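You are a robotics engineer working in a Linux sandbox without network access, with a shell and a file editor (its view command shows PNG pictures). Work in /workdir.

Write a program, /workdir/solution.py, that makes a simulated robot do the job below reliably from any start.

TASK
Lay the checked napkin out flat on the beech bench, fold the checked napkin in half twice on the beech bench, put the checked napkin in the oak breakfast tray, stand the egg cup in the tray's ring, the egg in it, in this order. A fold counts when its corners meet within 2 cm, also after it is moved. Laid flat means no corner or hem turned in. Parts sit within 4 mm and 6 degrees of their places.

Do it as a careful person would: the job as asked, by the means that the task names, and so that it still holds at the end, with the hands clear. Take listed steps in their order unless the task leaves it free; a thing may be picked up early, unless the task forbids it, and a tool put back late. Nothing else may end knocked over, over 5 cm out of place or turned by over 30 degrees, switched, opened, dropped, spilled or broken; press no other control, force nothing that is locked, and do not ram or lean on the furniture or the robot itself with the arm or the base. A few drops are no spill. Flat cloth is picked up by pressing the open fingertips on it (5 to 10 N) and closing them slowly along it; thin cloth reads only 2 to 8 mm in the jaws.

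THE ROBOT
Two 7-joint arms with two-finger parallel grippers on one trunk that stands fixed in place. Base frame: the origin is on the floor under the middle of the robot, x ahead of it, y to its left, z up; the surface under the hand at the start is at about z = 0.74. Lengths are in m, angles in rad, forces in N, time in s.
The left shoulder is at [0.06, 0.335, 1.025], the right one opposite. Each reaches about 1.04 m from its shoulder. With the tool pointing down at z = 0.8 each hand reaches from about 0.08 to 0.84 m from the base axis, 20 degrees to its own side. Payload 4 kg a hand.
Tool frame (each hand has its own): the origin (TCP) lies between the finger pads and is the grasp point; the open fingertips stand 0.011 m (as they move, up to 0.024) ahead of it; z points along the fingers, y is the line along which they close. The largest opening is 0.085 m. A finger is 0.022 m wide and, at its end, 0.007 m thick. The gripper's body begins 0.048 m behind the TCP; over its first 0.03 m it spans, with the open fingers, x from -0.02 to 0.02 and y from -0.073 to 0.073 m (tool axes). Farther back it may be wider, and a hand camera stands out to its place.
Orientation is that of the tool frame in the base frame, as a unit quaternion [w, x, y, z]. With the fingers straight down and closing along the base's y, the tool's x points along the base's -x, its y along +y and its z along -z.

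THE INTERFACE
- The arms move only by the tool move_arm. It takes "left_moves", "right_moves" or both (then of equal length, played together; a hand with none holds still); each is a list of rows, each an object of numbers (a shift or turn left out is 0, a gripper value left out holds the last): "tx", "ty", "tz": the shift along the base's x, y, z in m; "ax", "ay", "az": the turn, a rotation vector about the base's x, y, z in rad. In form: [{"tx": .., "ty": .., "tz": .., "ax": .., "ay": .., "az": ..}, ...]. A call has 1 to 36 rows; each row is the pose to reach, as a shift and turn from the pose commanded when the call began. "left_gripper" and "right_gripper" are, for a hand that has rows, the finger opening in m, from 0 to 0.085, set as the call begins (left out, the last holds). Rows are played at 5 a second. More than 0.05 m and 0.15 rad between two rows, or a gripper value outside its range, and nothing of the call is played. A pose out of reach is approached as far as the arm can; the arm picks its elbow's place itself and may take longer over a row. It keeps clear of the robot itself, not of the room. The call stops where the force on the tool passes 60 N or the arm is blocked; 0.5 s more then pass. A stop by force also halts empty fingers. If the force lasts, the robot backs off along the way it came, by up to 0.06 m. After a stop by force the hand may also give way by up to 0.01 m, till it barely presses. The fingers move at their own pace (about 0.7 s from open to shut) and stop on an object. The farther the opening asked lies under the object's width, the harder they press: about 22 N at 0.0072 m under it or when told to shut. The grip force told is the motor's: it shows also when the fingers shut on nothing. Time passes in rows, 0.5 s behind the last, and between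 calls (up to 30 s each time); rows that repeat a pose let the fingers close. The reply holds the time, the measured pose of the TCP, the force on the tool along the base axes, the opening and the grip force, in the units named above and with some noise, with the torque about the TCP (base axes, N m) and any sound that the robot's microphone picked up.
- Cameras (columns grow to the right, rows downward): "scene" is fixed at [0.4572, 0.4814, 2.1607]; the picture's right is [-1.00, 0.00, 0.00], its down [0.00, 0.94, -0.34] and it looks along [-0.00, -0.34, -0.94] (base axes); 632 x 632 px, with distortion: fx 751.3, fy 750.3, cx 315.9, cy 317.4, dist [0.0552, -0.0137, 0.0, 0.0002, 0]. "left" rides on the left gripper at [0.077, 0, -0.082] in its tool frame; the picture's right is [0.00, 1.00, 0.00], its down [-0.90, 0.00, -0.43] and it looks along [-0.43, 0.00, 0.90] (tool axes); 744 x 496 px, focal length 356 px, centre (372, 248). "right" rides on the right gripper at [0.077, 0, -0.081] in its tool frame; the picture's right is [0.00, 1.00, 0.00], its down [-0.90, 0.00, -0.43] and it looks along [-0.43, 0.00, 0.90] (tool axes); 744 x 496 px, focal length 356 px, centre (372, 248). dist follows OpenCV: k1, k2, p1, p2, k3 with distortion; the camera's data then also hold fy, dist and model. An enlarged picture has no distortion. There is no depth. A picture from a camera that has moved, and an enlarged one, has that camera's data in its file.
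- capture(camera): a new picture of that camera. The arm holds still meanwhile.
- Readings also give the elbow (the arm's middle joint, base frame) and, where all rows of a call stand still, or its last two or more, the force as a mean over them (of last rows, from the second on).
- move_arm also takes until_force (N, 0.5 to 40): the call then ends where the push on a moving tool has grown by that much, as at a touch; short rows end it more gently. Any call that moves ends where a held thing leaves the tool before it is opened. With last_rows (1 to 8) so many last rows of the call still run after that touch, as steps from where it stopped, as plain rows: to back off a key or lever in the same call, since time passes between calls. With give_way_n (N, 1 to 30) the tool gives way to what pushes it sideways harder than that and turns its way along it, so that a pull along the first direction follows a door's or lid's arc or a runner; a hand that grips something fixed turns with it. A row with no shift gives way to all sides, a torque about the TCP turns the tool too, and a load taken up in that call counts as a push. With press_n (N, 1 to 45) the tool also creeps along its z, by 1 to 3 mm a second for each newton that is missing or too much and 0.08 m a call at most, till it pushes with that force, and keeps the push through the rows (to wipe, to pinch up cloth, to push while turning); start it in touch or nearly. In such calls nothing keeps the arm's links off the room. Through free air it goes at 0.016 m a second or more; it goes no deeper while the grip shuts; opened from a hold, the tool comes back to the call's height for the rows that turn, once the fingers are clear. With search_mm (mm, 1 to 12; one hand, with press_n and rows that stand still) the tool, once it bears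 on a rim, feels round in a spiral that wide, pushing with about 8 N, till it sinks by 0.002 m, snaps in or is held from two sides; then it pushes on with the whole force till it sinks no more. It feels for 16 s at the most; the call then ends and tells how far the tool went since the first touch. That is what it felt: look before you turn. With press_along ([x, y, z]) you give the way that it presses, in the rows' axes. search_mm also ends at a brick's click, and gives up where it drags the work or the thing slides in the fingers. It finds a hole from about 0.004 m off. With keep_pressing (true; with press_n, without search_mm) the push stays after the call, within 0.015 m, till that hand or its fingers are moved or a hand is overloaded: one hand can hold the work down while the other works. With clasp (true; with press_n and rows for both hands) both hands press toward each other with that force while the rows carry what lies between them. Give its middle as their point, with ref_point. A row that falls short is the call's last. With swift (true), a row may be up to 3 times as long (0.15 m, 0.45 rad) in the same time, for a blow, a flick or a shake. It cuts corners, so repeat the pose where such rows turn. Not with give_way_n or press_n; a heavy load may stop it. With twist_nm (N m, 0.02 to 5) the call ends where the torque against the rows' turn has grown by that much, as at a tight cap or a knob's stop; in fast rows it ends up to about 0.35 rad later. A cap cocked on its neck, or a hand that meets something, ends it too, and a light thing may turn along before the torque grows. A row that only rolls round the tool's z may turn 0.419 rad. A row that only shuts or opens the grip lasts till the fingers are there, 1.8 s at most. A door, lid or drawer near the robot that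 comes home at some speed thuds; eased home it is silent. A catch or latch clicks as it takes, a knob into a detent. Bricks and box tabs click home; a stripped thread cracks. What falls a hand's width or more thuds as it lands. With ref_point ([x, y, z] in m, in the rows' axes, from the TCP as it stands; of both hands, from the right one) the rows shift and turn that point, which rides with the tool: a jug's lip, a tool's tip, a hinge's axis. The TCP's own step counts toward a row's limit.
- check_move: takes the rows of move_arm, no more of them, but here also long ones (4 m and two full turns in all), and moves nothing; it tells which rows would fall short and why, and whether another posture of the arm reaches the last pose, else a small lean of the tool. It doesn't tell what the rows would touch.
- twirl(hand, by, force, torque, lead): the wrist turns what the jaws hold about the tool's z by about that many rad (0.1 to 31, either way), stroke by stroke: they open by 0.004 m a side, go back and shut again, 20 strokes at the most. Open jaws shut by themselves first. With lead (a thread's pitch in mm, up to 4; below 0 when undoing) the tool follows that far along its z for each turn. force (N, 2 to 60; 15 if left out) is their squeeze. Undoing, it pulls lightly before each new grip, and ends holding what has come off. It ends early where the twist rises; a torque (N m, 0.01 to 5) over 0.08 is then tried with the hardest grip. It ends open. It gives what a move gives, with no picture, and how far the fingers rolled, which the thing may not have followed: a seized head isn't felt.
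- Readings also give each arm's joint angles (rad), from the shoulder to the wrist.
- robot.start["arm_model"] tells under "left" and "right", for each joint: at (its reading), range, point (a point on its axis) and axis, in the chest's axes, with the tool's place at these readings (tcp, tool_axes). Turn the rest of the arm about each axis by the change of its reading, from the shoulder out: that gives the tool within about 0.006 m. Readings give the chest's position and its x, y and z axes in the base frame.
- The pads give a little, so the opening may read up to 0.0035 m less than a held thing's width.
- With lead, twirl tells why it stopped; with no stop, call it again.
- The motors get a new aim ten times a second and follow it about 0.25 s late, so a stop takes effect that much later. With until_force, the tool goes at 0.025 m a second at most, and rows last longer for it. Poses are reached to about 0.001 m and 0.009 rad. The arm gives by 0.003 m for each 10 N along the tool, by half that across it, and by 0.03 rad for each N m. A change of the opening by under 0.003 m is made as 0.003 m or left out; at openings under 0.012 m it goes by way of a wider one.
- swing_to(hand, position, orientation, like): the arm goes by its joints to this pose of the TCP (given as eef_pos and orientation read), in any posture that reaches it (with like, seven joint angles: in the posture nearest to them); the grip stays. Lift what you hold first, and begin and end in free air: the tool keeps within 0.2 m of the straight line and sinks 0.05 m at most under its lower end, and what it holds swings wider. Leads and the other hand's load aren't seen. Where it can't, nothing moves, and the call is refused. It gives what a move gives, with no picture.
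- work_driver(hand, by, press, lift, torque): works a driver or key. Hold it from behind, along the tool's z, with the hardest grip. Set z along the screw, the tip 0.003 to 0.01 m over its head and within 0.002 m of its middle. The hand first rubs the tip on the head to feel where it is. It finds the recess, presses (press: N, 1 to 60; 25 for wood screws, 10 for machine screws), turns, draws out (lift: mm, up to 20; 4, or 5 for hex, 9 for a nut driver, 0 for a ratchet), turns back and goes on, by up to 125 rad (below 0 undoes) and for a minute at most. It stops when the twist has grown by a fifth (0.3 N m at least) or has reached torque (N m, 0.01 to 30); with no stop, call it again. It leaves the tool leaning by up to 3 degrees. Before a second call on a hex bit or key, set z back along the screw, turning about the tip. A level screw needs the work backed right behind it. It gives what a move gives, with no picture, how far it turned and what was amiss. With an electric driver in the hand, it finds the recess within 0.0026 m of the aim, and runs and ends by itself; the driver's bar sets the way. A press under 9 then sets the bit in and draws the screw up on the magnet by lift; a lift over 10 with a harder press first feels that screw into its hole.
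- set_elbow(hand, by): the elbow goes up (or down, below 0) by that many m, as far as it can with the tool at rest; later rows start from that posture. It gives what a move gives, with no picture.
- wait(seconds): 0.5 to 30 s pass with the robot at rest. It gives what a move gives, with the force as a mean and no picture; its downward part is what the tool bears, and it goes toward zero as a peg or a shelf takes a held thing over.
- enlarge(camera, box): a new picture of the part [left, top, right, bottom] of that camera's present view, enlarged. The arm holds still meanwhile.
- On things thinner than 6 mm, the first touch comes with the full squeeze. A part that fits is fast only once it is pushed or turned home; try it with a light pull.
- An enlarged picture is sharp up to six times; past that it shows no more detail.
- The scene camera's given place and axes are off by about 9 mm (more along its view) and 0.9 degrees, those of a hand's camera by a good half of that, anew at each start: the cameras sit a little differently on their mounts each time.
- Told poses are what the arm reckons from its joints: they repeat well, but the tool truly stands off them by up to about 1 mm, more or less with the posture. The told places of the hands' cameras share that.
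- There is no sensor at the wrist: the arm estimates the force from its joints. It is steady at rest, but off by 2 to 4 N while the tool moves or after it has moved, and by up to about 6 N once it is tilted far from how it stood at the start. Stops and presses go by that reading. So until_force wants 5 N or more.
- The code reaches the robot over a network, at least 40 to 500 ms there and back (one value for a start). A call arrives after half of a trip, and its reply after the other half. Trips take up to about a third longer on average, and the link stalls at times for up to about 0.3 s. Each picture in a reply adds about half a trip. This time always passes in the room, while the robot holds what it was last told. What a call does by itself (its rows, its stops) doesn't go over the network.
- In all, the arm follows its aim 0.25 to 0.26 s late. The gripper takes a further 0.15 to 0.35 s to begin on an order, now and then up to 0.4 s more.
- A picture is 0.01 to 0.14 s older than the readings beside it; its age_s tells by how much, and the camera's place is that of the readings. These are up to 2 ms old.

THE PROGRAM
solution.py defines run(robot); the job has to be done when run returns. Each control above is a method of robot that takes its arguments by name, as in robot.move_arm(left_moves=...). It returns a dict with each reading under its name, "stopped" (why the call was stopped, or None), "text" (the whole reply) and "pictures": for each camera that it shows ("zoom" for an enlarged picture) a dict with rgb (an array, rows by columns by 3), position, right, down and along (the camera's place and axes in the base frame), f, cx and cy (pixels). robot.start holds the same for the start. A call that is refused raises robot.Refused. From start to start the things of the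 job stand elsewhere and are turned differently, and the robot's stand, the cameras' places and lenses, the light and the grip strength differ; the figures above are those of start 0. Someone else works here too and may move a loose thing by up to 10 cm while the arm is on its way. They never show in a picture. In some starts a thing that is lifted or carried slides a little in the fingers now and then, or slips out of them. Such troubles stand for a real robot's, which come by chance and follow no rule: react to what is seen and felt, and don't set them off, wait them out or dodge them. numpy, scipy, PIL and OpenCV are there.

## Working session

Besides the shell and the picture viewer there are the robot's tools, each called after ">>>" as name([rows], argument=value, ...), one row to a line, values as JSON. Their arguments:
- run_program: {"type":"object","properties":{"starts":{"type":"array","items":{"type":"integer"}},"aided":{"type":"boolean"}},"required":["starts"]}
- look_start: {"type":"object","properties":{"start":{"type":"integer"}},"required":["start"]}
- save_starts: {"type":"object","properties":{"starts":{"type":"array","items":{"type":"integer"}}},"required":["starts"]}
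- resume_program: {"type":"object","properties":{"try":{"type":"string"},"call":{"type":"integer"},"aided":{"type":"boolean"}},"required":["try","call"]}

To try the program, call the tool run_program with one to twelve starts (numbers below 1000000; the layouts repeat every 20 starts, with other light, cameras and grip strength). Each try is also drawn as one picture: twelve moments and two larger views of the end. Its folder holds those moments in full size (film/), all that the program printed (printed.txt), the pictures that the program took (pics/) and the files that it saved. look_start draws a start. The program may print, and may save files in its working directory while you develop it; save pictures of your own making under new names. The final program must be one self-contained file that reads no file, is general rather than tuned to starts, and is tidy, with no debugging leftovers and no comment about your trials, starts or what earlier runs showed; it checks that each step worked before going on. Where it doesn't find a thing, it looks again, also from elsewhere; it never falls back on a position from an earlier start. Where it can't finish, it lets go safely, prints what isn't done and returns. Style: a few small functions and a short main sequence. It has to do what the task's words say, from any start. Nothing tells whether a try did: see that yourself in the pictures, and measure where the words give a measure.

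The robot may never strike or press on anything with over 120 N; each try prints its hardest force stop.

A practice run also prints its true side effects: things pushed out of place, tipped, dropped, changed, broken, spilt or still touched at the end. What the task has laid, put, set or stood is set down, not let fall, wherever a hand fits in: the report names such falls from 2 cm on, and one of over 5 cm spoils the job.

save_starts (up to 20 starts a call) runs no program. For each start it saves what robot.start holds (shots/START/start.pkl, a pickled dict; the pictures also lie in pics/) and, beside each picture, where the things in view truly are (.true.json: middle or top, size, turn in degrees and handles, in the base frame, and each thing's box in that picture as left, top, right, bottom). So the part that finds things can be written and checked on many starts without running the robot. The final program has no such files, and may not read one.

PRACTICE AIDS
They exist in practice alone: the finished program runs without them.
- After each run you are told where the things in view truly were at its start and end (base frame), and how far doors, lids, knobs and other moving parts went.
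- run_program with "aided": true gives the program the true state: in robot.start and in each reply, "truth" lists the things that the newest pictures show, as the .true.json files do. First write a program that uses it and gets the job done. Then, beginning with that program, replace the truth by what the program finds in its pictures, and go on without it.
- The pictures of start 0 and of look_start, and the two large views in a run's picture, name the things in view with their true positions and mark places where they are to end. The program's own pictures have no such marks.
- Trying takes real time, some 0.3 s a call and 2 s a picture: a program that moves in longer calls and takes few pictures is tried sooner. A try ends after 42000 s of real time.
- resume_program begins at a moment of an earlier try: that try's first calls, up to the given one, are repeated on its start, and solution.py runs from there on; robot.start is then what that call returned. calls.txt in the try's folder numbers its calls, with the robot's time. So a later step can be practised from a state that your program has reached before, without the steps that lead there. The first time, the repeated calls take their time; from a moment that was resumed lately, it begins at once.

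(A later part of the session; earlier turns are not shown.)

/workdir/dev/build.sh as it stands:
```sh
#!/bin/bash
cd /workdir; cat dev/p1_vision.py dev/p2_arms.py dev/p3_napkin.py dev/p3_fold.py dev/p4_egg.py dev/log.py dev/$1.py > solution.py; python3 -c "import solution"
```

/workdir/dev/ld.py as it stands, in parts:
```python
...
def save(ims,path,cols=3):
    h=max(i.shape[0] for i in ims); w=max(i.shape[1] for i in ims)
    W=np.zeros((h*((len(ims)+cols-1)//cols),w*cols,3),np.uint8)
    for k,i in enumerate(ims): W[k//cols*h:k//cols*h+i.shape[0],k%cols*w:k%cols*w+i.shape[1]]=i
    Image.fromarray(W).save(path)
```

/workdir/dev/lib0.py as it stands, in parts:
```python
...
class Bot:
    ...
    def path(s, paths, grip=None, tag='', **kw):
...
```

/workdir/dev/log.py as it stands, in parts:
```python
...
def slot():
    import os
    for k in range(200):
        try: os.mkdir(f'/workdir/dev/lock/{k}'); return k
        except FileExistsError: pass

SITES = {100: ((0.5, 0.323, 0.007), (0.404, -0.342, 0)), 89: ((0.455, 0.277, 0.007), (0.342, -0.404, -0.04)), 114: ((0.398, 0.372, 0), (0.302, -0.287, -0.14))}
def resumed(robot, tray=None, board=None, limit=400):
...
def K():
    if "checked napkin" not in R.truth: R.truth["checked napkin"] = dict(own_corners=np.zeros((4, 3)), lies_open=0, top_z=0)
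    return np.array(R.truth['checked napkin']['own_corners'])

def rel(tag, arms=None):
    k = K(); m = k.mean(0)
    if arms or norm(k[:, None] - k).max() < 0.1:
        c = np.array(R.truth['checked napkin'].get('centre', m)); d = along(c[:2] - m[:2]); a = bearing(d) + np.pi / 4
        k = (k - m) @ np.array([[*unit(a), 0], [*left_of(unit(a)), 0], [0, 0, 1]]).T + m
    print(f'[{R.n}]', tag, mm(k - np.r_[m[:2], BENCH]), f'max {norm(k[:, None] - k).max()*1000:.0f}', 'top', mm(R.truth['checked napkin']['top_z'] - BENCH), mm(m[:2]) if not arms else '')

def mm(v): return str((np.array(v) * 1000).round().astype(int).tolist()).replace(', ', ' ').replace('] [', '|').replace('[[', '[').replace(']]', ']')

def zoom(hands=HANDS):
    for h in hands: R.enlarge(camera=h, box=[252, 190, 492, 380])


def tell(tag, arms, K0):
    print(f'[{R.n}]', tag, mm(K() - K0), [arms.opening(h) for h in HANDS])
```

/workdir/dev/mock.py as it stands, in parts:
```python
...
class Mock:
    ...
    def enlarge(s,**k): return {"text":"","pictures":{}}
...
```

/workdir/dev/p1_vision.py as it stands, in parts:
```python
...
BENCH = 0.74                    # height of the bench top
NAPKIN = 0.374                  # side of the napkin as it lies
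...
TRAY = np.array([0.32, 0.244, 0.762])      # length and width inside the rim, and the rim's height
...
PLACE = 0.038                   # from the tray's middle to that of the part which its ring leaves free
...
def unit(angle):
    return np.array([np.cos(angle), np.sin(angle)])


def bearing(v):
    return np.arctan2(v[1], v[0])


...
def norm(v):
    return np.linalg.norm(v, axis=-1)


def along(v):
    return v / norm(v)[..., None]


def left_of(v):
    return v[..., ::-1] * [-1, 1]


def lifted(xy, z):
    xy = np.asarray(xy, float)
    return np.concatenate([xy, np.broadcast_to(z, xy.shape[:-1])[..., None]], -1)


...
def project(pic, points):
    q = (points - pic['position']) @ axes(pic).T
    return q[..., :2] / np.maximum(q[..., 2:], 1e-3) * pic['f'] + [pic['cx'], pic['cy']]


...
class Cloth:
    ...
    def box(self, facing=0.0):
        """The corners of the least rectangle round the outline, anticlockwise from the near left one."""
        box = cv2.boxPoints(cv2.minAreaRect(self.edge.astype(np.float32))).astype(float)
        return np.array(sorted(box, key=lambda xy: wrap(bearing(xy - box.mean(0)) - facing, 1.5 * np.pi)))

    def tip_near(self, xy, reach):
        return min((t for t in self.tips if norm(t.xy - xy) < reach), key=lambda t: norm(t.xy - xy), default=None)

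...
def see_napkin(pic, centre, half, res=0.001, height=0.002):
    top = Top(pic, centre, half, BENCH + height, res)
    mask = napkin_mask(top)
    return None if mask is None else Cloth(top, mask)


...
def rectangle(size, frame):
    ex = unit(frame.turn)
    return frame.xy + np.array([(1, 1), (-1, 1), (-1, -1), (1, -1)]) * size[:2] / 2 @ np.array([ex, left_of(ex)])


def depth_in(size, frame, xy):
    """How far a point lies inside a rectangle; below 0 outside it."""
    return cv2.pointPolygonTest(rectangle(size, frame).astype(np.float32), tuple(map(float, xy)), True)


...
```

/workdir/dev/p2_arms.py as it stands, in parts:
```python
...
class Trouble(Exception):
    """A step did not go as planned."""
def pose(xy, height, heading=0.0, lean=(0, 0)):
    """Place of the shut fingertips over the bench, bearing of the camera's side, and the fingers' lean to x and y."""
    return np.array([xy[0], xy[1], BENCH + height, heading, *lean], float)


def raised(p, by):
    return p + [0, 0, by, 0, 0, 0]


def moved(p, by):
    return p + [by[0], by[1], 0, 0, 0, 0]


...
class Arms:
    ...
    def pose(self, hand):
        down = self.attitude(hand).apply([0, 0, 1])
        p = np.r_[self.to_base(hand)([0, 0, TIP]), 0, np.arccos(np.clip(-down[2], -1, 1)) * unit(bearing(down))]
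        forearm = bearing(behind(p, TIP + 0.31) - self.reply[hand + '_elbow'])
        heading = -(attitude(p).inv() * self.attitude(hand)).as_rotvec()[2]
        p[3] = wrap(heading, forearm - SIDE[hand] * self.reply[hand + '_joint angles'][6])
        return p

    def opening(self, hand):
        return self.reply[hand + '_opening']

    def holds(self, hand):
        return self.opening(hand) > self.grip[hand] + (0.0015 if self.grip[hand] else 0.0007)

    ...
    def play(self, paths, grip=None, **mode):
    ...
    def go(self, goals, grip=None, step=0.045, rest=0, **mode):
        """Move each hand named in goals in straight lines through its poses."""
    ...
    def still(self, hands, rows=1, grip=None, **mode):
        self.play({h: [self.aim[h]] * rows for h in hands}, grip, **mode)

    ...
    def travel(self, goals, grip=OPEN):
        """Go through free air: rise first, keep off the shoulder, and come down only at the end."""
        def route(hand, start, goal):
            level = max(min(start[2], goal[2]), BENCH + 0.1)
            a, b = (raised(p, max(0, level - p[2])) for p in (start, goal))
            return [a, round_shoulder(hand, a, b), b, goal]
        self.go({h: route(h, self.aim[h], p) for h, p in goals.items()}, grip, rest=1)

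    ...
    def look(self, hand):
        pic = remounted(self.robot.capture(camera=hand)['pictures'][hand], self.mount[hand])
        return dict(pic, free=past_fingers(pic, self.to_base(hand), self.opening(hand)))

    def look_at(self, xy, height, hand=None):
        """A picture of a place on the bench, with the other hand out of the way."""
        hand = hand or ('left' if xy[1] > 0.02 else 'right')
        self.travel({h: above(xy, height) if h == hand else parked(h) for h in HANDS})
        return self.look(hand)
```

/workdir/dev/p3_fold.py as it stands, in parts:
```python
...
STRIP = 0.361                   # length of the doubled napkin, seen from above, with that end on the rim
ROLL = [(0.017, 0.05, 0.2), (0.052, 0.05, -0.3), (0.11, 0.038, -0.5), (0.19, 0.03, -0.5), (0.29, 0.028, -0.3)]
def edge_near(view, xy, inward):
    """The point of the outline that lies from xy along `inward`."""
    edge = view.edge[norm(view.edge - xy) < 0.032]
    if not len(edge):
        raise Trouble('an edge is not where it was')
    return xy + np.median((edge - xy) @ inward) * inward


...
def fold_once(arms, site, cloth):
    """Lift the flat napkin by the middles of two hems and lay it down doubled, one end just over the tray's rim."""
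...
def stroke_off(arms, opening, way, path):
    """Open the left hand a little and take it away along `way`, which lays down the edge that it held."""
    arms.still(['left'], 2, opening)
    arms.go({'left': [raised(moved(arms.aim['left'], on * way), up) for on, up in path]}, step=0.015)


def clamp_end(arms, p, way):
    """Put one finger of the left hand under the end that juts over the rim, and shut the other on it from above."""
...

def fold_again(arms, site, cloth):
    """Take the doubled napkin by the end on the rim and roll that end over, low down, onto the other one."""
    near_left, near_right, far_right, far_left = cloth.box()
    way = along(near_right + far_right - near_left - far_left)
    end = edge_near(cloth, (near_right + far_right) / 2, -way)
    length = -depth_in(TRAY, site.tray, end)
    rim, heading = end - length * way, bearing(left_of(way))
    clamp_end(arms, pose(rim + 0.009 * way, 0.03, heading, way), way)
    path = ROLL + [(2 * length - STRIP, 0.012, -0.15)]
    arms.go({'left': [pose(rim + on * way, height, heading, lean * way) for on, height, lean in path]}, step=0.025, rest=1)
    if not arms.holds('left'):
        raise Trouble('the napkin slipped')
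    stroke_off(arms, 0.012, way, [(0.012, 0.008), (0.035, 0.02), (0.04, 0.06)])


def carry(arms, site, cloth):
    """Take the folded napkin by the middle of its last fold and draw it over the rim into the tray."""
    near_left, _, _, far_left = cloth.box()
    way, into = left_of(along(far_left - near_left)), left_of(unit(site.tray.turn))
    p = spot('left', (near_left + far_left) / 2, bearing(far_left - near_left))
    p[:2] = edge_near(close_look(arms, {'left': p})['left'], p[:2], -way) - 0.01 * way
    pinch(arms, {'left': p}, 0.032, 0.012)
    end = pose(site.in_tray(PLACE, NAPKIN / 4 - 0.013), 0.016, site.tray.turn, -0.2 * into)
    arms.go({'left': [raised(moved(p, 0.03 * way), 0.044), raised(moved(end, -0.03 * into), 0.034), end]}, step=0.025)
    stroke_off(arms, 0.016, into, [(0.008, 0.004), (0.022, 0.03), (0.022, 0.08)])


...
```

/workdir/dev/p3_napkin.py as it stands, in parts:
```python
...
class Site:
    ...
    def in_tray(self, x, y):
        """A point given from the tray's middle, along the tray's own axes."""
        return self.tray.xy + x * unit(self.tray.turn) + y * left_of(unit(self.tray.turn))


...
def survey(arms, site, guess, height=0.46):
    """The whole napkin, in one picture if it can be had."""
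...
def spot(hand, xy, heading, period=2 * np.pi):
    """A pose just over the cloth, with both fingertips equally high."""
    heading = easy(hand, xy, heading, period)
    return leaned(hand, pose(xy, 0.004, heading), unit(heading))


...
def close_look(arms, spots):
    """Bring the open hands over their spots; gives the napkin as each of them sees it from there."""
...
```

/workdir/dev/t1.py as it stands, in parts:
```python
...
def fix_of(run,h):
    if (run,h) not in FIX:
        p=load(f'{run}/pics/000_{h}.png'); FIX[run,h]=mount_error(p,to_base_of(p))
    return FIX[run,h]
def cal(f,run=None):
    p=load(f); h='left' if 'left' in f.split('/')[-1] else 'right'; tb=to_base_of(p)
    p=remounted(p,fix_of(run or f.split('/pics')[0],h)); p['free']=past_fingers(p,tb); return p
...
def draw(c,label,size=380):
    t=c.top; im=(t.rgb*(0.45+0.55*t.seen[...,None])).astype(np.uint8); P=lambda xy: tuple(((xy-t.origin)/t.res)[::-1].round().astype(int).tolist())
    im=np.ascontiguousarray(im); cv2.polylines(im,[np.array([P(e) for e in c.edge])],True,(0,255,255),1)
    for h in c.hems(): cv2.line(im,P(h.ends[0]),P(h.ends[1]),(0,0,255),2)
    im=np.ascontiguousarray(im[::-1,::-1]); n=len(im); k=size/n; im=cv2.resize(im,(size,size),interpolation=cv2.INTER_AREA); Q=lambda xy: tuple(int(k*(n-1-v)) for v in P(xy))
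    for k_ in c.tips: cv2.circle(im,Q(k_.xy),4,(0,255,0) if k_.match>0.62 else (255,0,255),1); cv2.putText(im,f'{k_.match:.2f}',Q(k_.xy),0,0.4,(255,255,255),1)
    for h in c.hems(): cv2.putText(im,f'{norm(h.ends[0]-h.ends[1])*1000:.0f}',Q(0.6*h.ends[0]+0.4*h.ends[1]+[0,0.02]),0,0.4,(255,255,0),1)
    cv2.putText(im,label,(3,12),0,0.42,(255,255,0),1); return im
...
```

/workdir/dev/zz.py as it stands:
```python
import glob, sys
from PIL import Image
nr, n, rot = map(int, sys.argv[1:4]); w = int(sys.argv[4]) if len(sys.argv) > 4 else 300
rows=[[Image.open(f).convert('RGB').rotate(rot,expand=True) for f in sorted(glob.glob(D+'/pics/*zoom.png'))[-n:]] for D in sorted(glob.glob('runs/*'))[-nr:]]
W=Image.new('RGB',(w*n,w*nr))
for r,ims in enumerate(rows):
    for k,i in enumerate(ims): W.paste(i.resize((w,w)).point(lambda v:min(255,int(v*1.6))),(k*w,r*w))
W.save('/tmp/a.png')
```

View /tmp/a.png

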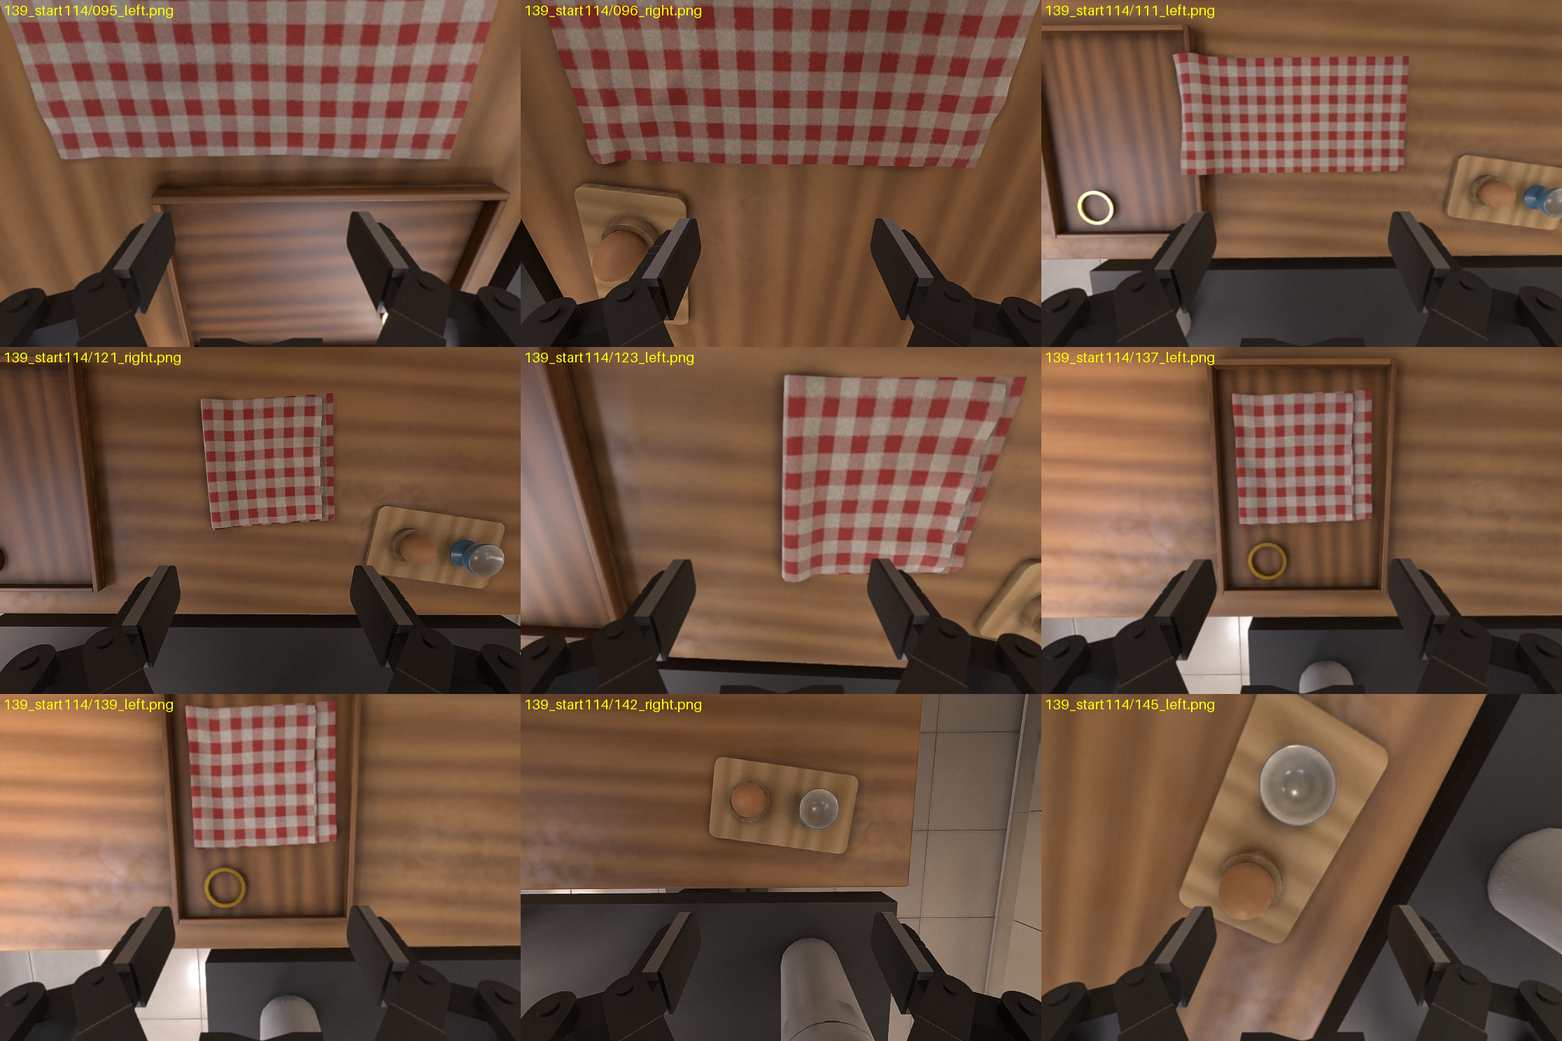

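```bash
cd /workdir; sed -i "s#p=load(f'{run}/pics/000_{h}.png')#p=load(sorted(glob.glob(f'{run}/pics/*_{h}.png'))[0])#" dev/t1.py; python3 - <<'EOF'
import sys; sys.path.insert(0,'/workdir/dev'); sys.path.insert(0,'/workdir')
from t1 import *
p=cal('/workdir/runs/139_start114/pics/111_left.png'); c=see_napkin(p,(0.44,0.09),0.26); t=c.top
n=lambda a,lo,hi: np.dstack([np.clip((a[::-1,::-1]-lo)/(hi-lo)*255,0,255).astype(np.uint8)]*3)
save([draw(c,'a',520),n(t.tan,-0.1,0.7),n(t.red,0,1.2)],'/tmp/a.png',3)
EOF
```

```text
(no output)
```

View /tmp/a.png

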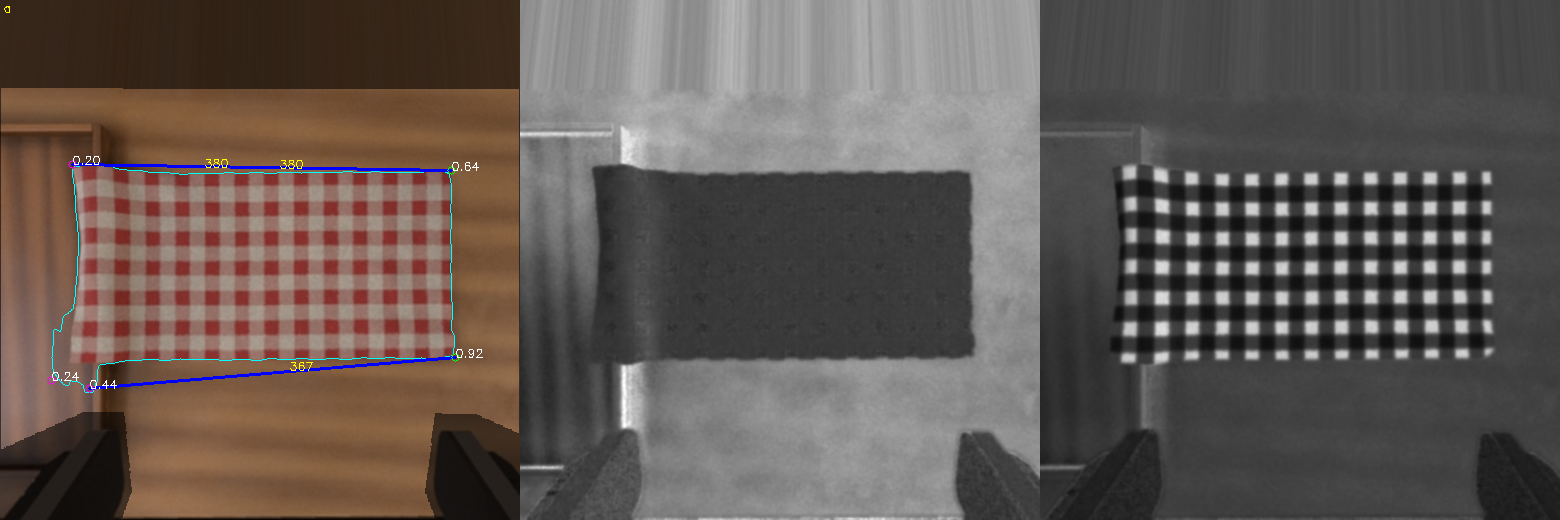

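```bash
cd /workdir; grep -n "capture" runs/139_start114/calls.txt | sed -n '10,20p' | tr '\n' ';'; python3 - <<'EOF'
s=open('dev/p3_fold.py').read()
i=s.index("def fold_again");j=s.index("def carry")
s=s[:i]+'''def see_strip(arms, site):
    """The part of the doubled napkin that lies flat beside the tray."""
    middle = site.in_tray(PLACE, -0.32)
    pic = arms.look_at(middle, 0.3, 'left')
    cv2.fillConvexPoly(pic['free'], project(pic, lifted(rectangle(TRAY + 0.1, site.tray), BENCH)).astype(np.int32), 0)
    return see_napkin(pic, middle, 0.25)


def fold_again(arms, site, cloth):
    """Take the doubled napkin by the end on the rim and roll that end over, low down, onto the other one."""
    near_left, near_right, far_right, far_left = cloth.box()
    way = along(near_right + far_right - near_left - far_left)
    end = edge_near(cloth, (near_right + far_right) / 2, -way)
    length = -depth_in(TRAY, site.tray, end)
    rim, heading = end - length * way, bearing(left_of(way))
    clamp_end(arms, pose(rim + 0.009 * way, 0.03, heading, way), way)
    path = ROLL + [(2 * length - STRIP, 0.012, -0.15)]
    for on, height, lean in path:
        arms.go({'left': pose(rim + on * way, height, heading, lean * way)}, step=0.025); arms.look('left')
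        q = arms.aim['left']; print(mm(q[:3] - (0, 0, BENCH)), q[4:].round(2), mm(np.array(sorted(K().tolist(), key=lambda k: k[1])) - np.r_[q[:2], BENCH]), mm(K()[:, 1].min()))
    if not arms.holds('left'):
        raise Trouble('the napkin slipped')
    stroke_off(arms, 0.012, way, [(0.012, 0.008), (0.035, 0.02), (0.04, 0.06)])


'''+s[j:]
open('dev/p3_fold.py','w').write(s)
EOF
cat > dev/x35.py <<'EOF'

def spreadness(tag, cloth):
    k = K(); b = cloth.box(); s = norm(b[[3, 1]] - b[0]); tips = [cloth.tip_near(xy, 0.05) for xy in b]
    pairs = sorted(norm(k[:, None] - k)[np.triu_indices(4, 1)] * 1000)
    print(f'{tag} box {mm(s)} fill {cloth.area / s.prod():.2f} match', [t and round(float(t.match), 2) for t in tips], 'pairs', np.round(pairs[:2] if pairs[-1] > 200 else pairs[-1:]).astype(int).tolist(), mm(k - [0, 0, BENCH]))

def run(robot):
    arms, site = resumed(robot)
    if norm(K()[0] - K()[3]) > 0.1 and norm(K()[0] - K()[1]) > 0.1:
        cloth = survey(arms, site, site.middle)
        fold_once(arms, site, cloth); print('tray', mm(site.tray.xy), round(site.tray.turn, 3), R.truth['oak breakfast tray']['centre'])
    cloth = see_strip(arms, site); spreadness('FOLD 1', cloth)
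    fold_again(arms, site, cloth)
    cloth = survey(arms, site, site.in_tray(PLACE, -0.39), 0.26); spreadness('FOLD 2', cloth)
    carry(arms, site, cloth)
    cloth = survey(arms, site, site.in_tray(PLACE, 0), 0.26); spreadness('TRAY', cloth)
EOF
dev/build.sh x35
```

```text
64:64 152.5 s capture;66:66 154.8 s capture;68:68 158.5 s capture;70:70 163.0 s capture;71:71 163.2 s capture;84:84 193.1 s capture;92:92 215.6 s capture;94:94 219.3 s capture;106:106 242.3 s capture;108:108 244.3 s capture;110:110 247.9 s capture;
```

>>> resume_program(try="139_start114", call=84, aided=true)

```text
start 114: the program ran to its end; ended at 254 s after 38 calls; force stops 0; side effects: none; picture: runs/140_start114/film.png
truly, at the start (base frame, m): checked napkin middle [0.579, -0.349, 0.758], its own corners [[0.608, -0.276, 0.745], [0.68, -0.346, 0.743], [0.608, -0.473, 0.741], [0.411, -0.302, 0.741]], 30% lying open; beech bench top [0.585, 0.19, 0.74], turned -90.0 degrees; oak breakfast tray top [0.443, 0.37, 0.746], turned -90.0 degrees; egg cup middle [0.299, -0.333, 0.771], turned -8.0 degrees; boiled egg middle [0.312, -0.244, 0.777], turned -8.0 degrees; egg board middle [0.305, -0.288, 0.752], turned -8.0 degrees; oak breakfast tray middle [0.405, 0.37, 0.751], turned -90.0 degrees
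truly, at the end (base frame, m): checked napkin middle [0.44, 0.363, 0.749], its own corners [[0.36, 0.26, 0.748], [0.37, 0.257, 0.753], [0.356, 0.29, 0.749], [0.359, 0.258, 0.747]], 27% lying open; beech bench top [0.585, 0.19, 0.74], turned -90.0 degrees; oak breakfast tray top [0.443, 0.37, 0.746], turned -90.0 degrees; egg cup middle [0.299, -0.333, 0.771], turned -8.0 degrees; boiled egg middle [0.312, -0.244, 0.777], turned -8.0 degrees; oak breakfast tray middle [0.405, 0.37, 0.751], turned -90.0 degrees; egg board middle [0.305, -0.288, 0.752], turned -8.0 degrees
FOLD 1 box [189 305] fill 0.98 match [None, 0.92, 0.68, None] pairs [3, 7] [348 -103 2|345 268 26|347 264 21|346 -105 1]
[433 233 50] [ 0.  -0.2] [-87 -338 1|-85 -335 2|-57 28 45|-71 32 42] -105
[433 199 50] [-0.   0.3] [-87 -304 1|-85 -301 2|-54 27 68|-71 28 64] -105
[433 140 37] [0.   0.51] [-87 -245 1|-85 -242 2|-60 -41 37|-73 -24 36] -105
[433 59 30] [-0.   0.5] [-87 -164 1|-85 -162 2|-64 -36 33|-74 -18 34] -105
[433 -39 28] [-0.   0.3] [-87 -66 1|-85 -64 2|-65 -33 41|-75 -14 39] -105
[434 -96 14] [0.01 0.15] [-87 -30 1|-65 -29 23|-86 -28 2|-74 -9 32] -126
[24] t=224 seen 0.26 FOLD 2 box [192 196] fill 0.95 match [0.73, 0.33, 0.17, 0.7] pairs [17] [346 -122 2|362 -129 1|355 -116 8|346 -126 1]
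[38] t=254 seen 0.28 TRAY box [194 213] fill 0.94 match [0.58, 0.37, 0.2, 0.04] pairs [36] [360 260 8|370 257 13|356 290 9|359 258 7]
```

>>> resume_program(try="065_start89", call=81, aided=true)

```text
start 89: the program crashed; ended at 287 s after 44 calls; force stops 0; side effects: none; picture: runs/141_start89/film.png
truly, at the start (base frame, m): checked napkin middle [0.645, -0.366, 0.758], its own corners [[0.687, -0.331, 0.741], [0.738, -0.406, 0.743], [0.624, -0.445, 0.74], [0.543, -0.239, 0.741]], 31% lying open; beech bench top [0.635, 0.09, 0.74], turned -90.0 degrees; oak breakfast tray top [0.493, 0.27, 0.746], turned -90.0 degrees; egg cup middle [0.345, -0.441, 0.771], turned 4.0 degrees; boiled egg middle [0.344, -0.361, 0.777], turned -2.0 degrees; egg board middle [0.343, -0.406, 0.752], turned -2.0 degrees; oak breakfast tray middle [0.455, 0.27, 0.751], turned -90.0 degrees
truly, at the end (base frame, m): checked napkin middle [0.485, -0.088, 0.744], its own corners [[0.41, -0.207, 0.743], [0.415, -0.199, 0.744], [0.343, -0.012, 0.741], [0.409, -0.206, 0.741]], 34% lying open; beech bench top [0.635, 0.09, 0.74], turned -90.0 degrees; oak breakfast tray top [0.493, 0.27, 0.746], turned -90.0 degrees; egg cup middle [0.345, -0.441, 0.771], turned 4.0 degrees; boiled egg middle [0.344, -0.361, 0.777], turned -2.0 degrees; oak breakfast tray middle [0.455, 0.27, 0.751], turned -90.0 degrees; egg board middle [0.343, -0.406, 0.752], turned -2.0 degrees
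[5] t=211 seen 0.99 m0.78 [378 374 372 370] h0.82 | 0.99 [372 377 372 374] 0.747 tray [455 276] 0.014 [0.455, 0.27, 0.751]
FOLD 1 box [192 298] fill 0.97 match [None, 0.9, 0.59, None] pairs [4, 7] [408 -199 5|402 170 24|408 169 20|408 -199 1]
[494 137 50] [-0.  -0.2] [-86 -336 5|-86 -336 1|-80 29 29|-75 30 37] -199
[493 104 50] [-0.01  0.3 ] [-85 -303 5|-85 -303 1|-73 31 56|-79 60 34] -199
[495 44 38] [-0.01  0.5 ] [-87 -243 5|-87 -243 1|-79 -22 22|-82 119 36] -199
[497 -36 30] [-0.01  0.51] [-89 -163 5|-89 -163 1|-76 -22 9|-89 172 43] -199
[498 -134 28] [0.02 0.27] [-90 -65 4|-90 -65 1|-79 -21 12|-138 187 2] -199
[499 -182 12] [0.02 0.12] [-89 -25 4|-90 -23 1|-80 -16 4|-156 170 1] -207
[42] t=282 seen 0.34 FOLD 2 box [248 291] fill 0.66 match [None, None, 0.62, None] pairs [2, 9] [410 -207 3|415 -199 4|343 -12 1|409 -206 1]
Traceback (most recent call last):
  File "solution.py", line 1181, in run
    carry(arms, site, cloth)
    ~~~~~^^^^^^^^^^^^^^^^^^^
  File "solution.py", line 927, in carry
    p[:2] = edge_near(close_look(arms, {'left': p})['left'], p[:2], -way) - 0.01 * way
            ~~~~~~~~~^^^^^^^^^^^^^^^^^^^^^^^^^^^^^^^^^^^^^^^^^^^^^^^^^^^^
  File "solution.py", line 847, in edge_near
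    raise Trouble('an edge is not where it was')
<run_path>.Trouble: an edge is not where it was
```

>>> resume_program(try="065_start80", call=97, aided=true)

```text
start 80: the program ran to its end; ended at 330 s after 60 calls; force stops 0; side effects: none; picture: runs/142_start80/film.png
truly, at the start (base frame, m): checked napkin middle [0.657, -0.38, 0.758], its own corners [[0.707, -0.352, 0.74], [0.75, -0.432, 0.742], [0.629, -0.442, 0.74], [0.566, -0.248, 0.741]], 27% lying open; beech bench top [0.685, 0.14, 0.74], turned -90.0 degrees; oak breakfast tray top [0.543, 0.32, 0.746], turned -90.0 degrees; egg cup middle [0.405, -0.386, 0.771], turned 0.0 degrees; boiled egg middle [0.405, -0.296, 0.777], turned 0.0 degrees; egg board middle [0.405, -0.341, 0.752], turned 0.0 degrees; oak breakfast tray middle [0.505, 0.32, 0.751], turned -90.0 degrees
truly, at the end (base frame, m): checked napkin middle [0.543, 0.316, 0.749], its own corners [[0.466, 0.222, 0.762], [0.458, 0.215, 0.747], [0.462, 0.214, 0.747], [0.458, 0.249, 0.755]], 27% lying open; beech bench top [0.685, 0.14, 0.74], turned -90.0 degrees; oak breakfast tray top [0.543, 0.32, 0.746], turned -90.0 degrees; egg cup middle [0.405, -0.386, 0.771], turned 0.0 degrees; boiled egg middle [0.405, -0.296, 0.777], turned 0.0 degrees; oak breakfast tray middle [0.505, 0.32, 0.751], turned -90.0 degrees; egg board middle [0.405, -0.341, 0.752], turned 0.0 degrees
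site [(0.507, 0.325, 0.007), (0.404, -0.341, 0.0)]
[9] t=240 seen 0.99 m0.61 [370 364 370 372] h0.77 | 0.98 [374 365 364 370] 0.753 tray [506 324] 0.007 [0.505, 0.32, 0.751]
FOLD 1 box [190 301] fill 0.98 match [None, 0.83, 0.6, None] pairs [5, 9] [455 217 16|455 -142 1|460 -149 1|458 214 14]
[546 185 50] [-0.  -0.2] [-86 -334 1|-91 -327 1|-77 29 38|-71 30 34] -149
[547 150 50] [-0.   0.3] [-87 -299 1|-92 -292 1|-83 -23 57|-82 -14 52] -149
[547 93 38] [-0.    0.51] [-87 -242 1|-92 -235 1|-88 -25 32|-79 -17 28] -149
[549 12 29] [-0.   0.5] [-89 -161 1|-94 -154 1|-87 -26 22|-78 -19 18] -149
[550 -88 29] [0.03 0.27] [-90 -61 1|-95 -54 1|-89 -20 28|-81 -15 24] -149
[550 -135 15] [0.03 0.12] [-90 -29 1|-95 -25 1|-88 -18 24|-81 -13 19] -164
[46] t=301 seen 0.26 FOLD 2 box [195 195] fill 0.96 match [0.69, 0.38, 0.6, 0.56] pairs [23] [463 -156 20|455 -162 1|460 -165 1|466 -150 17]
[60] t=329 seen 0.28 TRAY box [195 219] fill 0.92 match [0.13, 0.11, 0.17, 0.04] pairs [36] [466 222 22|458 215 7|462 214 7|458 249 15]
```

```bash
cd /workdir; for r in 140_start114 141_start89 142_start80; do ls runs/$r/pics/*.png | tail -10 | xargs -n1 basename | tr '\n' ' '; echo; done; python3 - <<'EOF'
import glob
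from PIL import Image
rows=[]
for r,idx in (('140_start114',[-9,-7,-5,-4,-3,-1]),('141_start89',[-8,-7,-6,-4,-3,-2]),('142_start80',[-9,-7,-5,-4,-3,-1])):
    fs=sorted(glob.glob(f'runs/{r}/pics/*.png')); rows.append([Image.open(fs[i]).convert('RGB').crop((172,0,572,400)).resize((300,300)) for i in idx])
W=Image.new('RGB',(1800,900))
for a,row in enumerate(rows):
    for b,i in enumerate(row): W.paste(i.point(lambda v:min(255,int(v*1.4))),(300*b,300*a))
W.save('/tmp/a.png')
EOF
```

```text
117_left.png 123_left.png 125_left.png 127_left.png 129_left.png 132_left.png 134_left.png 139_right.png 141_left.png 154_left.png 
120_right.png 135_left.png 140_left.png 142_left.png 145_left.png 147_left.png 149_left.png 151_left.png 156_right.png 158_left.png 
156_left.png 161_left.png 163_left.png 165_left.png 168_left.png 170_left.png 172_left.png 176_right.png 179_left.png 192_left.png 
```

View /tmp/a.png

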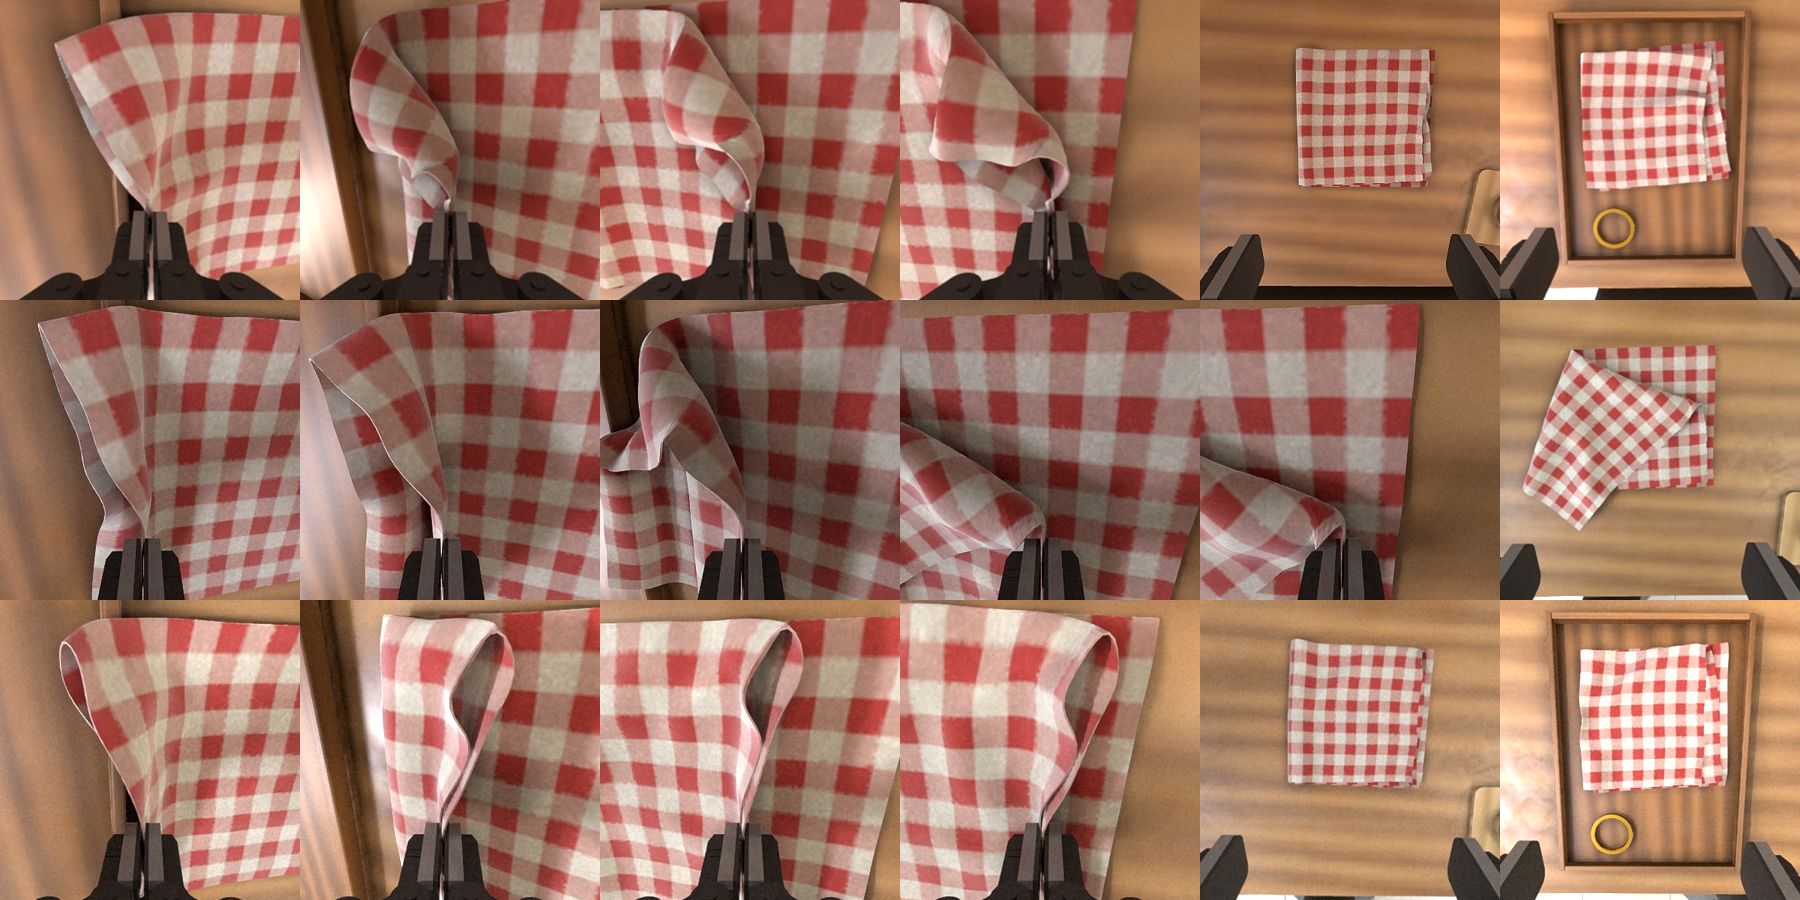

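```bash
cd /workdir; cat > dev/x36.py <<'EOF'

def run(robot):
    n = slot(); arms, site = resumed(robot)
    wide, lean, fixed, gap = [(0.032, 0.13, 1, 0.005), (0.032, 0.13, 1, 0.005), (0.032, 0.0, 1, 0.005), (0.032, 0.0, 1, 0.005), (0.04, 0.1, 1, 0.004), (0.04, 0.1, 1, 0.004)][n % 6]; print('variant', wide, lean, fixed, gap)
    cloth = survey(arms, site, site.in_tray(PLACE, -0.39), 0.26); K0 = K(); rel('before')
    near_left, _, _, far_left = cloth.box()
    way, into = left_of(along(far_left - near_left)), left_of(unit(site.tray.turn))
    p = spot('left', (near_left + far_left) / 2, bearing(far_left - near_left))
    p[:2] = edge_near(close_look(arms, {'left': p})['left'], p[:2], -way) - (wide / 2 - gap) * way
    p[4:] -= lean * way; p[2] += 0.004
    arms.travel({'left': raised(p, 0.03)}, wide); arms.go({'left': p}); arms.still(['left'], 4, press_n=9); zoom(['left'])
    steps = np.linspace(wide, 0, 6)[1:]
    for k, o in enumerate(steps):
        arms.play({'left': [moved(arms.aim['left'], -s * fixed * wide / 10 * way) for s in (0.5, 1)]}, o, press_n=9)
        if k in (1, 2, 4): zoom(['left'])
    tell('shut', arms, K0)
    arms.go({'left': raised(arms.aim['left'], 0.012)}, 0.0)
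    end = pose(site.in_tray(PLACE, NAPKIN / 4 - 0.018), 0.016, site.tray.turn, -0.2 * into)
    arms.go({'left': raised(moved(p, 0.02 * way), 0.04)}, step=0.025); zoom(['left']); rel('up'); print(arms.opening('left'))
    arms.go({'left': [raised(moved(end, -0.03 * into), 0.034), end]}, step=0.025)
    stroke_off(arms, 0.016, into, [(0.008, 0.004), (0.022, 0.03), (0.022, 0.08)])
    survey(arms, site, site.in_tray(PLACE, 0), 0.26); R.enlarge(camera='left', box=[222, 0, 522, 300]); rel('in tray')
EOF
python3 - <<'EOF'
s=open('/workdir/dev/log.py').read()
s=s.replace("114: ((0.398, 0.372, 0), (0.302, -0.287, -0.14))}","114: ((0.398, 0.372, 0), (0.302, -0.287, -0.14)), 80: ((0.506, 0.324, 0.007), (0.404, -0.341, 0))}")
open('/workdir/dev/log.py','w').write(s)
EOF
dev/build.sh x36; rm -rf dev/lock; mkdir dev/lock
```

```text
(no output)
```

>>> resume_program(try="142_start80", call=143, aided=true)

```text
start 80: the program crashed; ended at 320 s after 16 calls; force stops 0; side effects: napkin is still touched; picture: runs/143_start80/film.png
truly, at the start (base frame, m): checked napkin middle [0.657, -0.38, 0.758], its own corners [[0.707, -0.352, 0.74], [0.75, -0.432, 0.742], [0.629, -0.442, 0.74], [0.566, -0.248, 0.741]], 27% lying open; beech bench top [0.685, 0.14, 0.74], turned -90.0 degrees; oak breakfast tray top [0.543, 0.32, 0.746], turned -90.0 degrees; egg cup middle [0.405, -0.386, 0.771], turned 0.0 degrees; boiled egg middle [0.405, -0.296, 0.777], turned 0.0 degrees; egg board middle [0.405, -0.341, 0.752], turned 0.0 degrees; oak breakfast tray middle [0.505, 0.32, 0.751], turned -90.0 degrees
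truly, at the end (base frame, m): checked napkin middle [0.549, -0.075, 0.743], its own corners [[0.461, -0.151, 0.759], [0.455, -0.161, 0.741], [0.459, -0.164, 0.741], [0.463, -0.145, 0.756]], 25% lying open; beech bench top [0.685, 0.14, 0.74], turned -90.0 degrees; oak breakfast tray top [0.543, 0.32, 0.746], turned -90.0 degrees; egg cup middle [0.405, -0.386, 0.771], turned 0.0 degrees; boiled egg middle [0.405, -0.296, 0.777], turned 0.0 degrees; oak breakfast tray middle [0.505, 0.32, 0.751], turned -90.0 degrees; egg board middle [0.405, -0.341, 0.752], turned 0.0 degrees
variant 0.032 0.13 1 0.005
[6] t=307 seen 0.26 [6] before [2 -2 20|-4 6 1|-7 1 1|8 -5 17] max 23 top 20 [461 -158]
  [16] [] stopped in row 2 (left hand): the held thing left the tool; the comman []
Traceback (most recent call last):
  File "solution.py", line 1180, in run
    arms.play({'left': [moved(arms.aim['left'], -s * fixed * wide / 10 * way) for s in (0.5, 1)]}, o, press_n=9)
    ~~~~~~~~~^^^^^^^^^^^^^^^^^^^^^^^^^^^^^^^^^^^^^^^^^^^^^^^^^^^^^^^^^^^^^^^^^^^^^^^^^^^^^^^^^^^^^^^^^^^^^^^^^^^
  File "solution.py", line 476, in play
    raise Trouble(self.reply['stopped'])
<run_path>.Trouble: stopped in row 2 (left hand): the held thing left the tool; the commanded pose is now the measured one
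```

>>> resume_program(try="140_start114", call=108, aided=true)

```text
start 114: the program ran to its end; ended at 263 s after 29 calls; force stops 0; side effects: none; picture: runs/144_start114/film.png
truly, at the start (base frame, m): checked napkin middle [0.579, -0.349, 0.758], its own corners [[0.608, -0.276, 0.745], [0.68, -0.346, 0.743], [0.608, -0.473, 0.741], [0.411, -0.302, 0.741]], 30% lying open; beech bench top [0.585, 0.19, 0.74], turned -90.0 degrees; oak breakfast tray top [0.443, 0.37, 0.746], turned -90.0 degrees; egg cup middle [0.299, -0.333, 0.771], turned -8.0 degrees; boiled egg middle [0.312, -0.244, 0.777], turned -8.0 degrees; egg board middle [0.305, -0.288, 0.752], turned -8.0 degrees; oak breakfast tray middle [0.405, 0.37, 0.751], turned -90.0 degrees
truly, at the end (base frame, m): checked napkin middle [0.438, 0.357, 0.749], its own corners [[0.354, 0.257, 0.748], [0.365, 0.254, 0.753], [0.354, 0.286, 0.75], [0.352, 0.255, 0.747]], 27% lying open; beech bench top [0.585, 0.19, 0.74], turned -90.0 degrees; oak breakfast tray top [0.443, 0.37, 0.746], turned -90.0 degrees; egg cup middle [0.299, -0.333, 0.771], turned -8.0 degrees; boiled egg middle [0.312, -0.244, 0.777], turned -8.0 degrees; oak breakfast tray middle [0.405, 0.37, 0.751], turned -90.0 degrees; egg board middle [0.305, -0.288, 0.752], turned -8.0 degrees
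variant 0.032 0.13 1 0.005
[6] t=232 seen 0.26 [6] before [1 6 2|-6 -10 1|7 -3 8|-3 6 1] max 17 top 16 [352 -123]
[20] shut [0 -9 0|0 -9 0|0 -5 0|0 -9 0] [0.002, 0.0853]
[23] up [-3 6 2|-10 -9 1|19 -2 6|-6 5 1] max 30 top 62 [354 -90]
0.0015
[28] t=262 seen 0.27 [29] in tray [-6 3 8|-10 -8 13|23 1 10|-8 5 7] max 34 top 24 [356 263]
```

>>> resume_program(try="142_start80", call=143, aided=true)

```text
start 80: the program ran to its end; ended at 337 s after 29 calls; force stops 0; side effects: none; picture: runs/145_start80/film.png
truly, at the start (base frame, m): checked napkin middle [0.657, -0.38, 0.758], its own corners [[0.707, -0.352, 0.74], [0.75, -0.432, 0.742], [0.629, -0.442, 0.74], [0.566, -0.248, 0.741]], 27% lying open; beech bench top [0.685, 0.14, 0.74], turned -90.0 degrees; oak breakfast tray top [0.543, 0.32, 0.746], turned -90.0 degrees; egg cup middle [0.405, -0.386, 0.771], turned 0.0 degrees; boiled egg middle [0.405, -0.296, 0.777], turned 0.0 degrees; egg board middle [0.405, -0.341, 0.752], turned 0.0 degrees; oak breakfast tray middle [0.505, 0.32, 0.751], turned -90.0 degrees
truly, at the end (base frame, m): checked napkin middle [0.533, 0.318, 0.749], its own corners [[0.438, 0.252, 0.759], [0.438, 0.225, 0.747], [0.442, 0.222, 0.747], [0.44, 0.259, 0.757]], 27% lying open; beech bench top [0.685, 0.14, 0.74], turned -90.0 degrees; oak breakfast tray top [0.543, 0.32, 0.746], turned -90.0 degrees; egg cup middle [0.405, -0.386, 0.771], turned 0.0 degrees; boiled egg middle [0.405, -0.296, 0.777], turned 0.0 degrees; oak breakfast tray middle [0.505, 0.32, 0.751], turned -90.0 degrees; egg board middle [0.405, -0.341, 0.752], turned 0.0 degrees
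variant 0.032 0.0 1 0.005
[6] t=307 seen 0.26 [6] before [2 -2 20|-4 6 1|-7 1 1|8 -5 17] max 23 top 20 [461 -158]
[20] shut [-4 5 0|-2 1 0|-3 0 0|-6 6 0] [0.002, 0.0852]
[23] up [10 1 17|-12 1 1|-15 -3 1|17 1 14] max 35 top 74 [450 -109]
0.002
[28] t=336 seen 0.28 [29] in tray [12 3 19|-15 0 7|-17 -4 7|19 1 17] max 38 top 26 [440 240]
```

>>> resume_program(try="140_start114", call=108, aided=true)

```text
start 114: the program ran to its end; ended at 263 s after 29 calls; force stops 0; side effects: none; picture: runs/146_start114/film.png
truly, at the start (base frame, m): checked napkin middle [0.579, -0.349, 0.758], its own corners [[0.608, -0.276, 0.745], [0.68, -0.346, 0.743], [0.608, -0.473, 0.741], [0.411, -0.302, 0.741]], 30% lying open; beech bench top [0.585, 0.19, 0.74], turned -90.0 degrees; oak breakfast tray top [0.443, 0.37, 0.746], turned -90.0 degrees; egg cup middle [0.299, -0.333, 0.771], turned -8.0 degrees; boiled egg middle [0.312, -0.244, 0.777], turned -8.0 degrees; egg board middle [0.305, -0.288, 0.752], turned -8.0 degrees; oak breakfast tray middle [0.405, 0.37, 0.751], turned -90.0 degrees
truly, at the end (base frame, m): checked napkin middle [0.44, 0.358, 0.749], its own corners [[0.359, 0.256, 0.748], [0.369, 0.253, 0.754], [0.356, 0.286, 0.75], [0.357, 0.254, 0.747]], 27% lying open; beech bench top [0.585, 0.19, 0.74], turned -90.0 degrees; oak breakfast tray top [0.443, 0.37, 0.746], turned -90.0 degrees; egg cup middle [0.299, -0.333, 0.771], turned -8.0 degrees; boiled egg middle [0.312, -0.244, 0.777], turned -8.0 degrees; oak breakfast tray middle [0.405, 0.37, 0.751], turned -90.0 degrees; egg board middle [0.305, -0.288, 0.752], turned -8.0 degrees
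variant 0.032 0.0 1 0.005
[6] t=232 seen 0.26 [6] before [1 6 2|-6 -10 1|7 -3 8|-3 6 1] max 17 top 16 [352 -123]
[20] shut [0 -3 0|1 -3 0|-1 2 -1|1 -3 0] [0.002, 0.0853]
[23] up [-2 6 2|-10 -9 1|18 -2 6|-6 6 1] max 30 top 61 [356 -92]
0.002
[28] t=262 seen 0.27 [29] in tray [-6 2 8|-10 -8 14|24 2 10|-8 4 7] max 36 top 26 [360 262]
```

```bash
cd /workdir; python3 dev/zz.py 3 6 0 290
```

```text
(no output)
```

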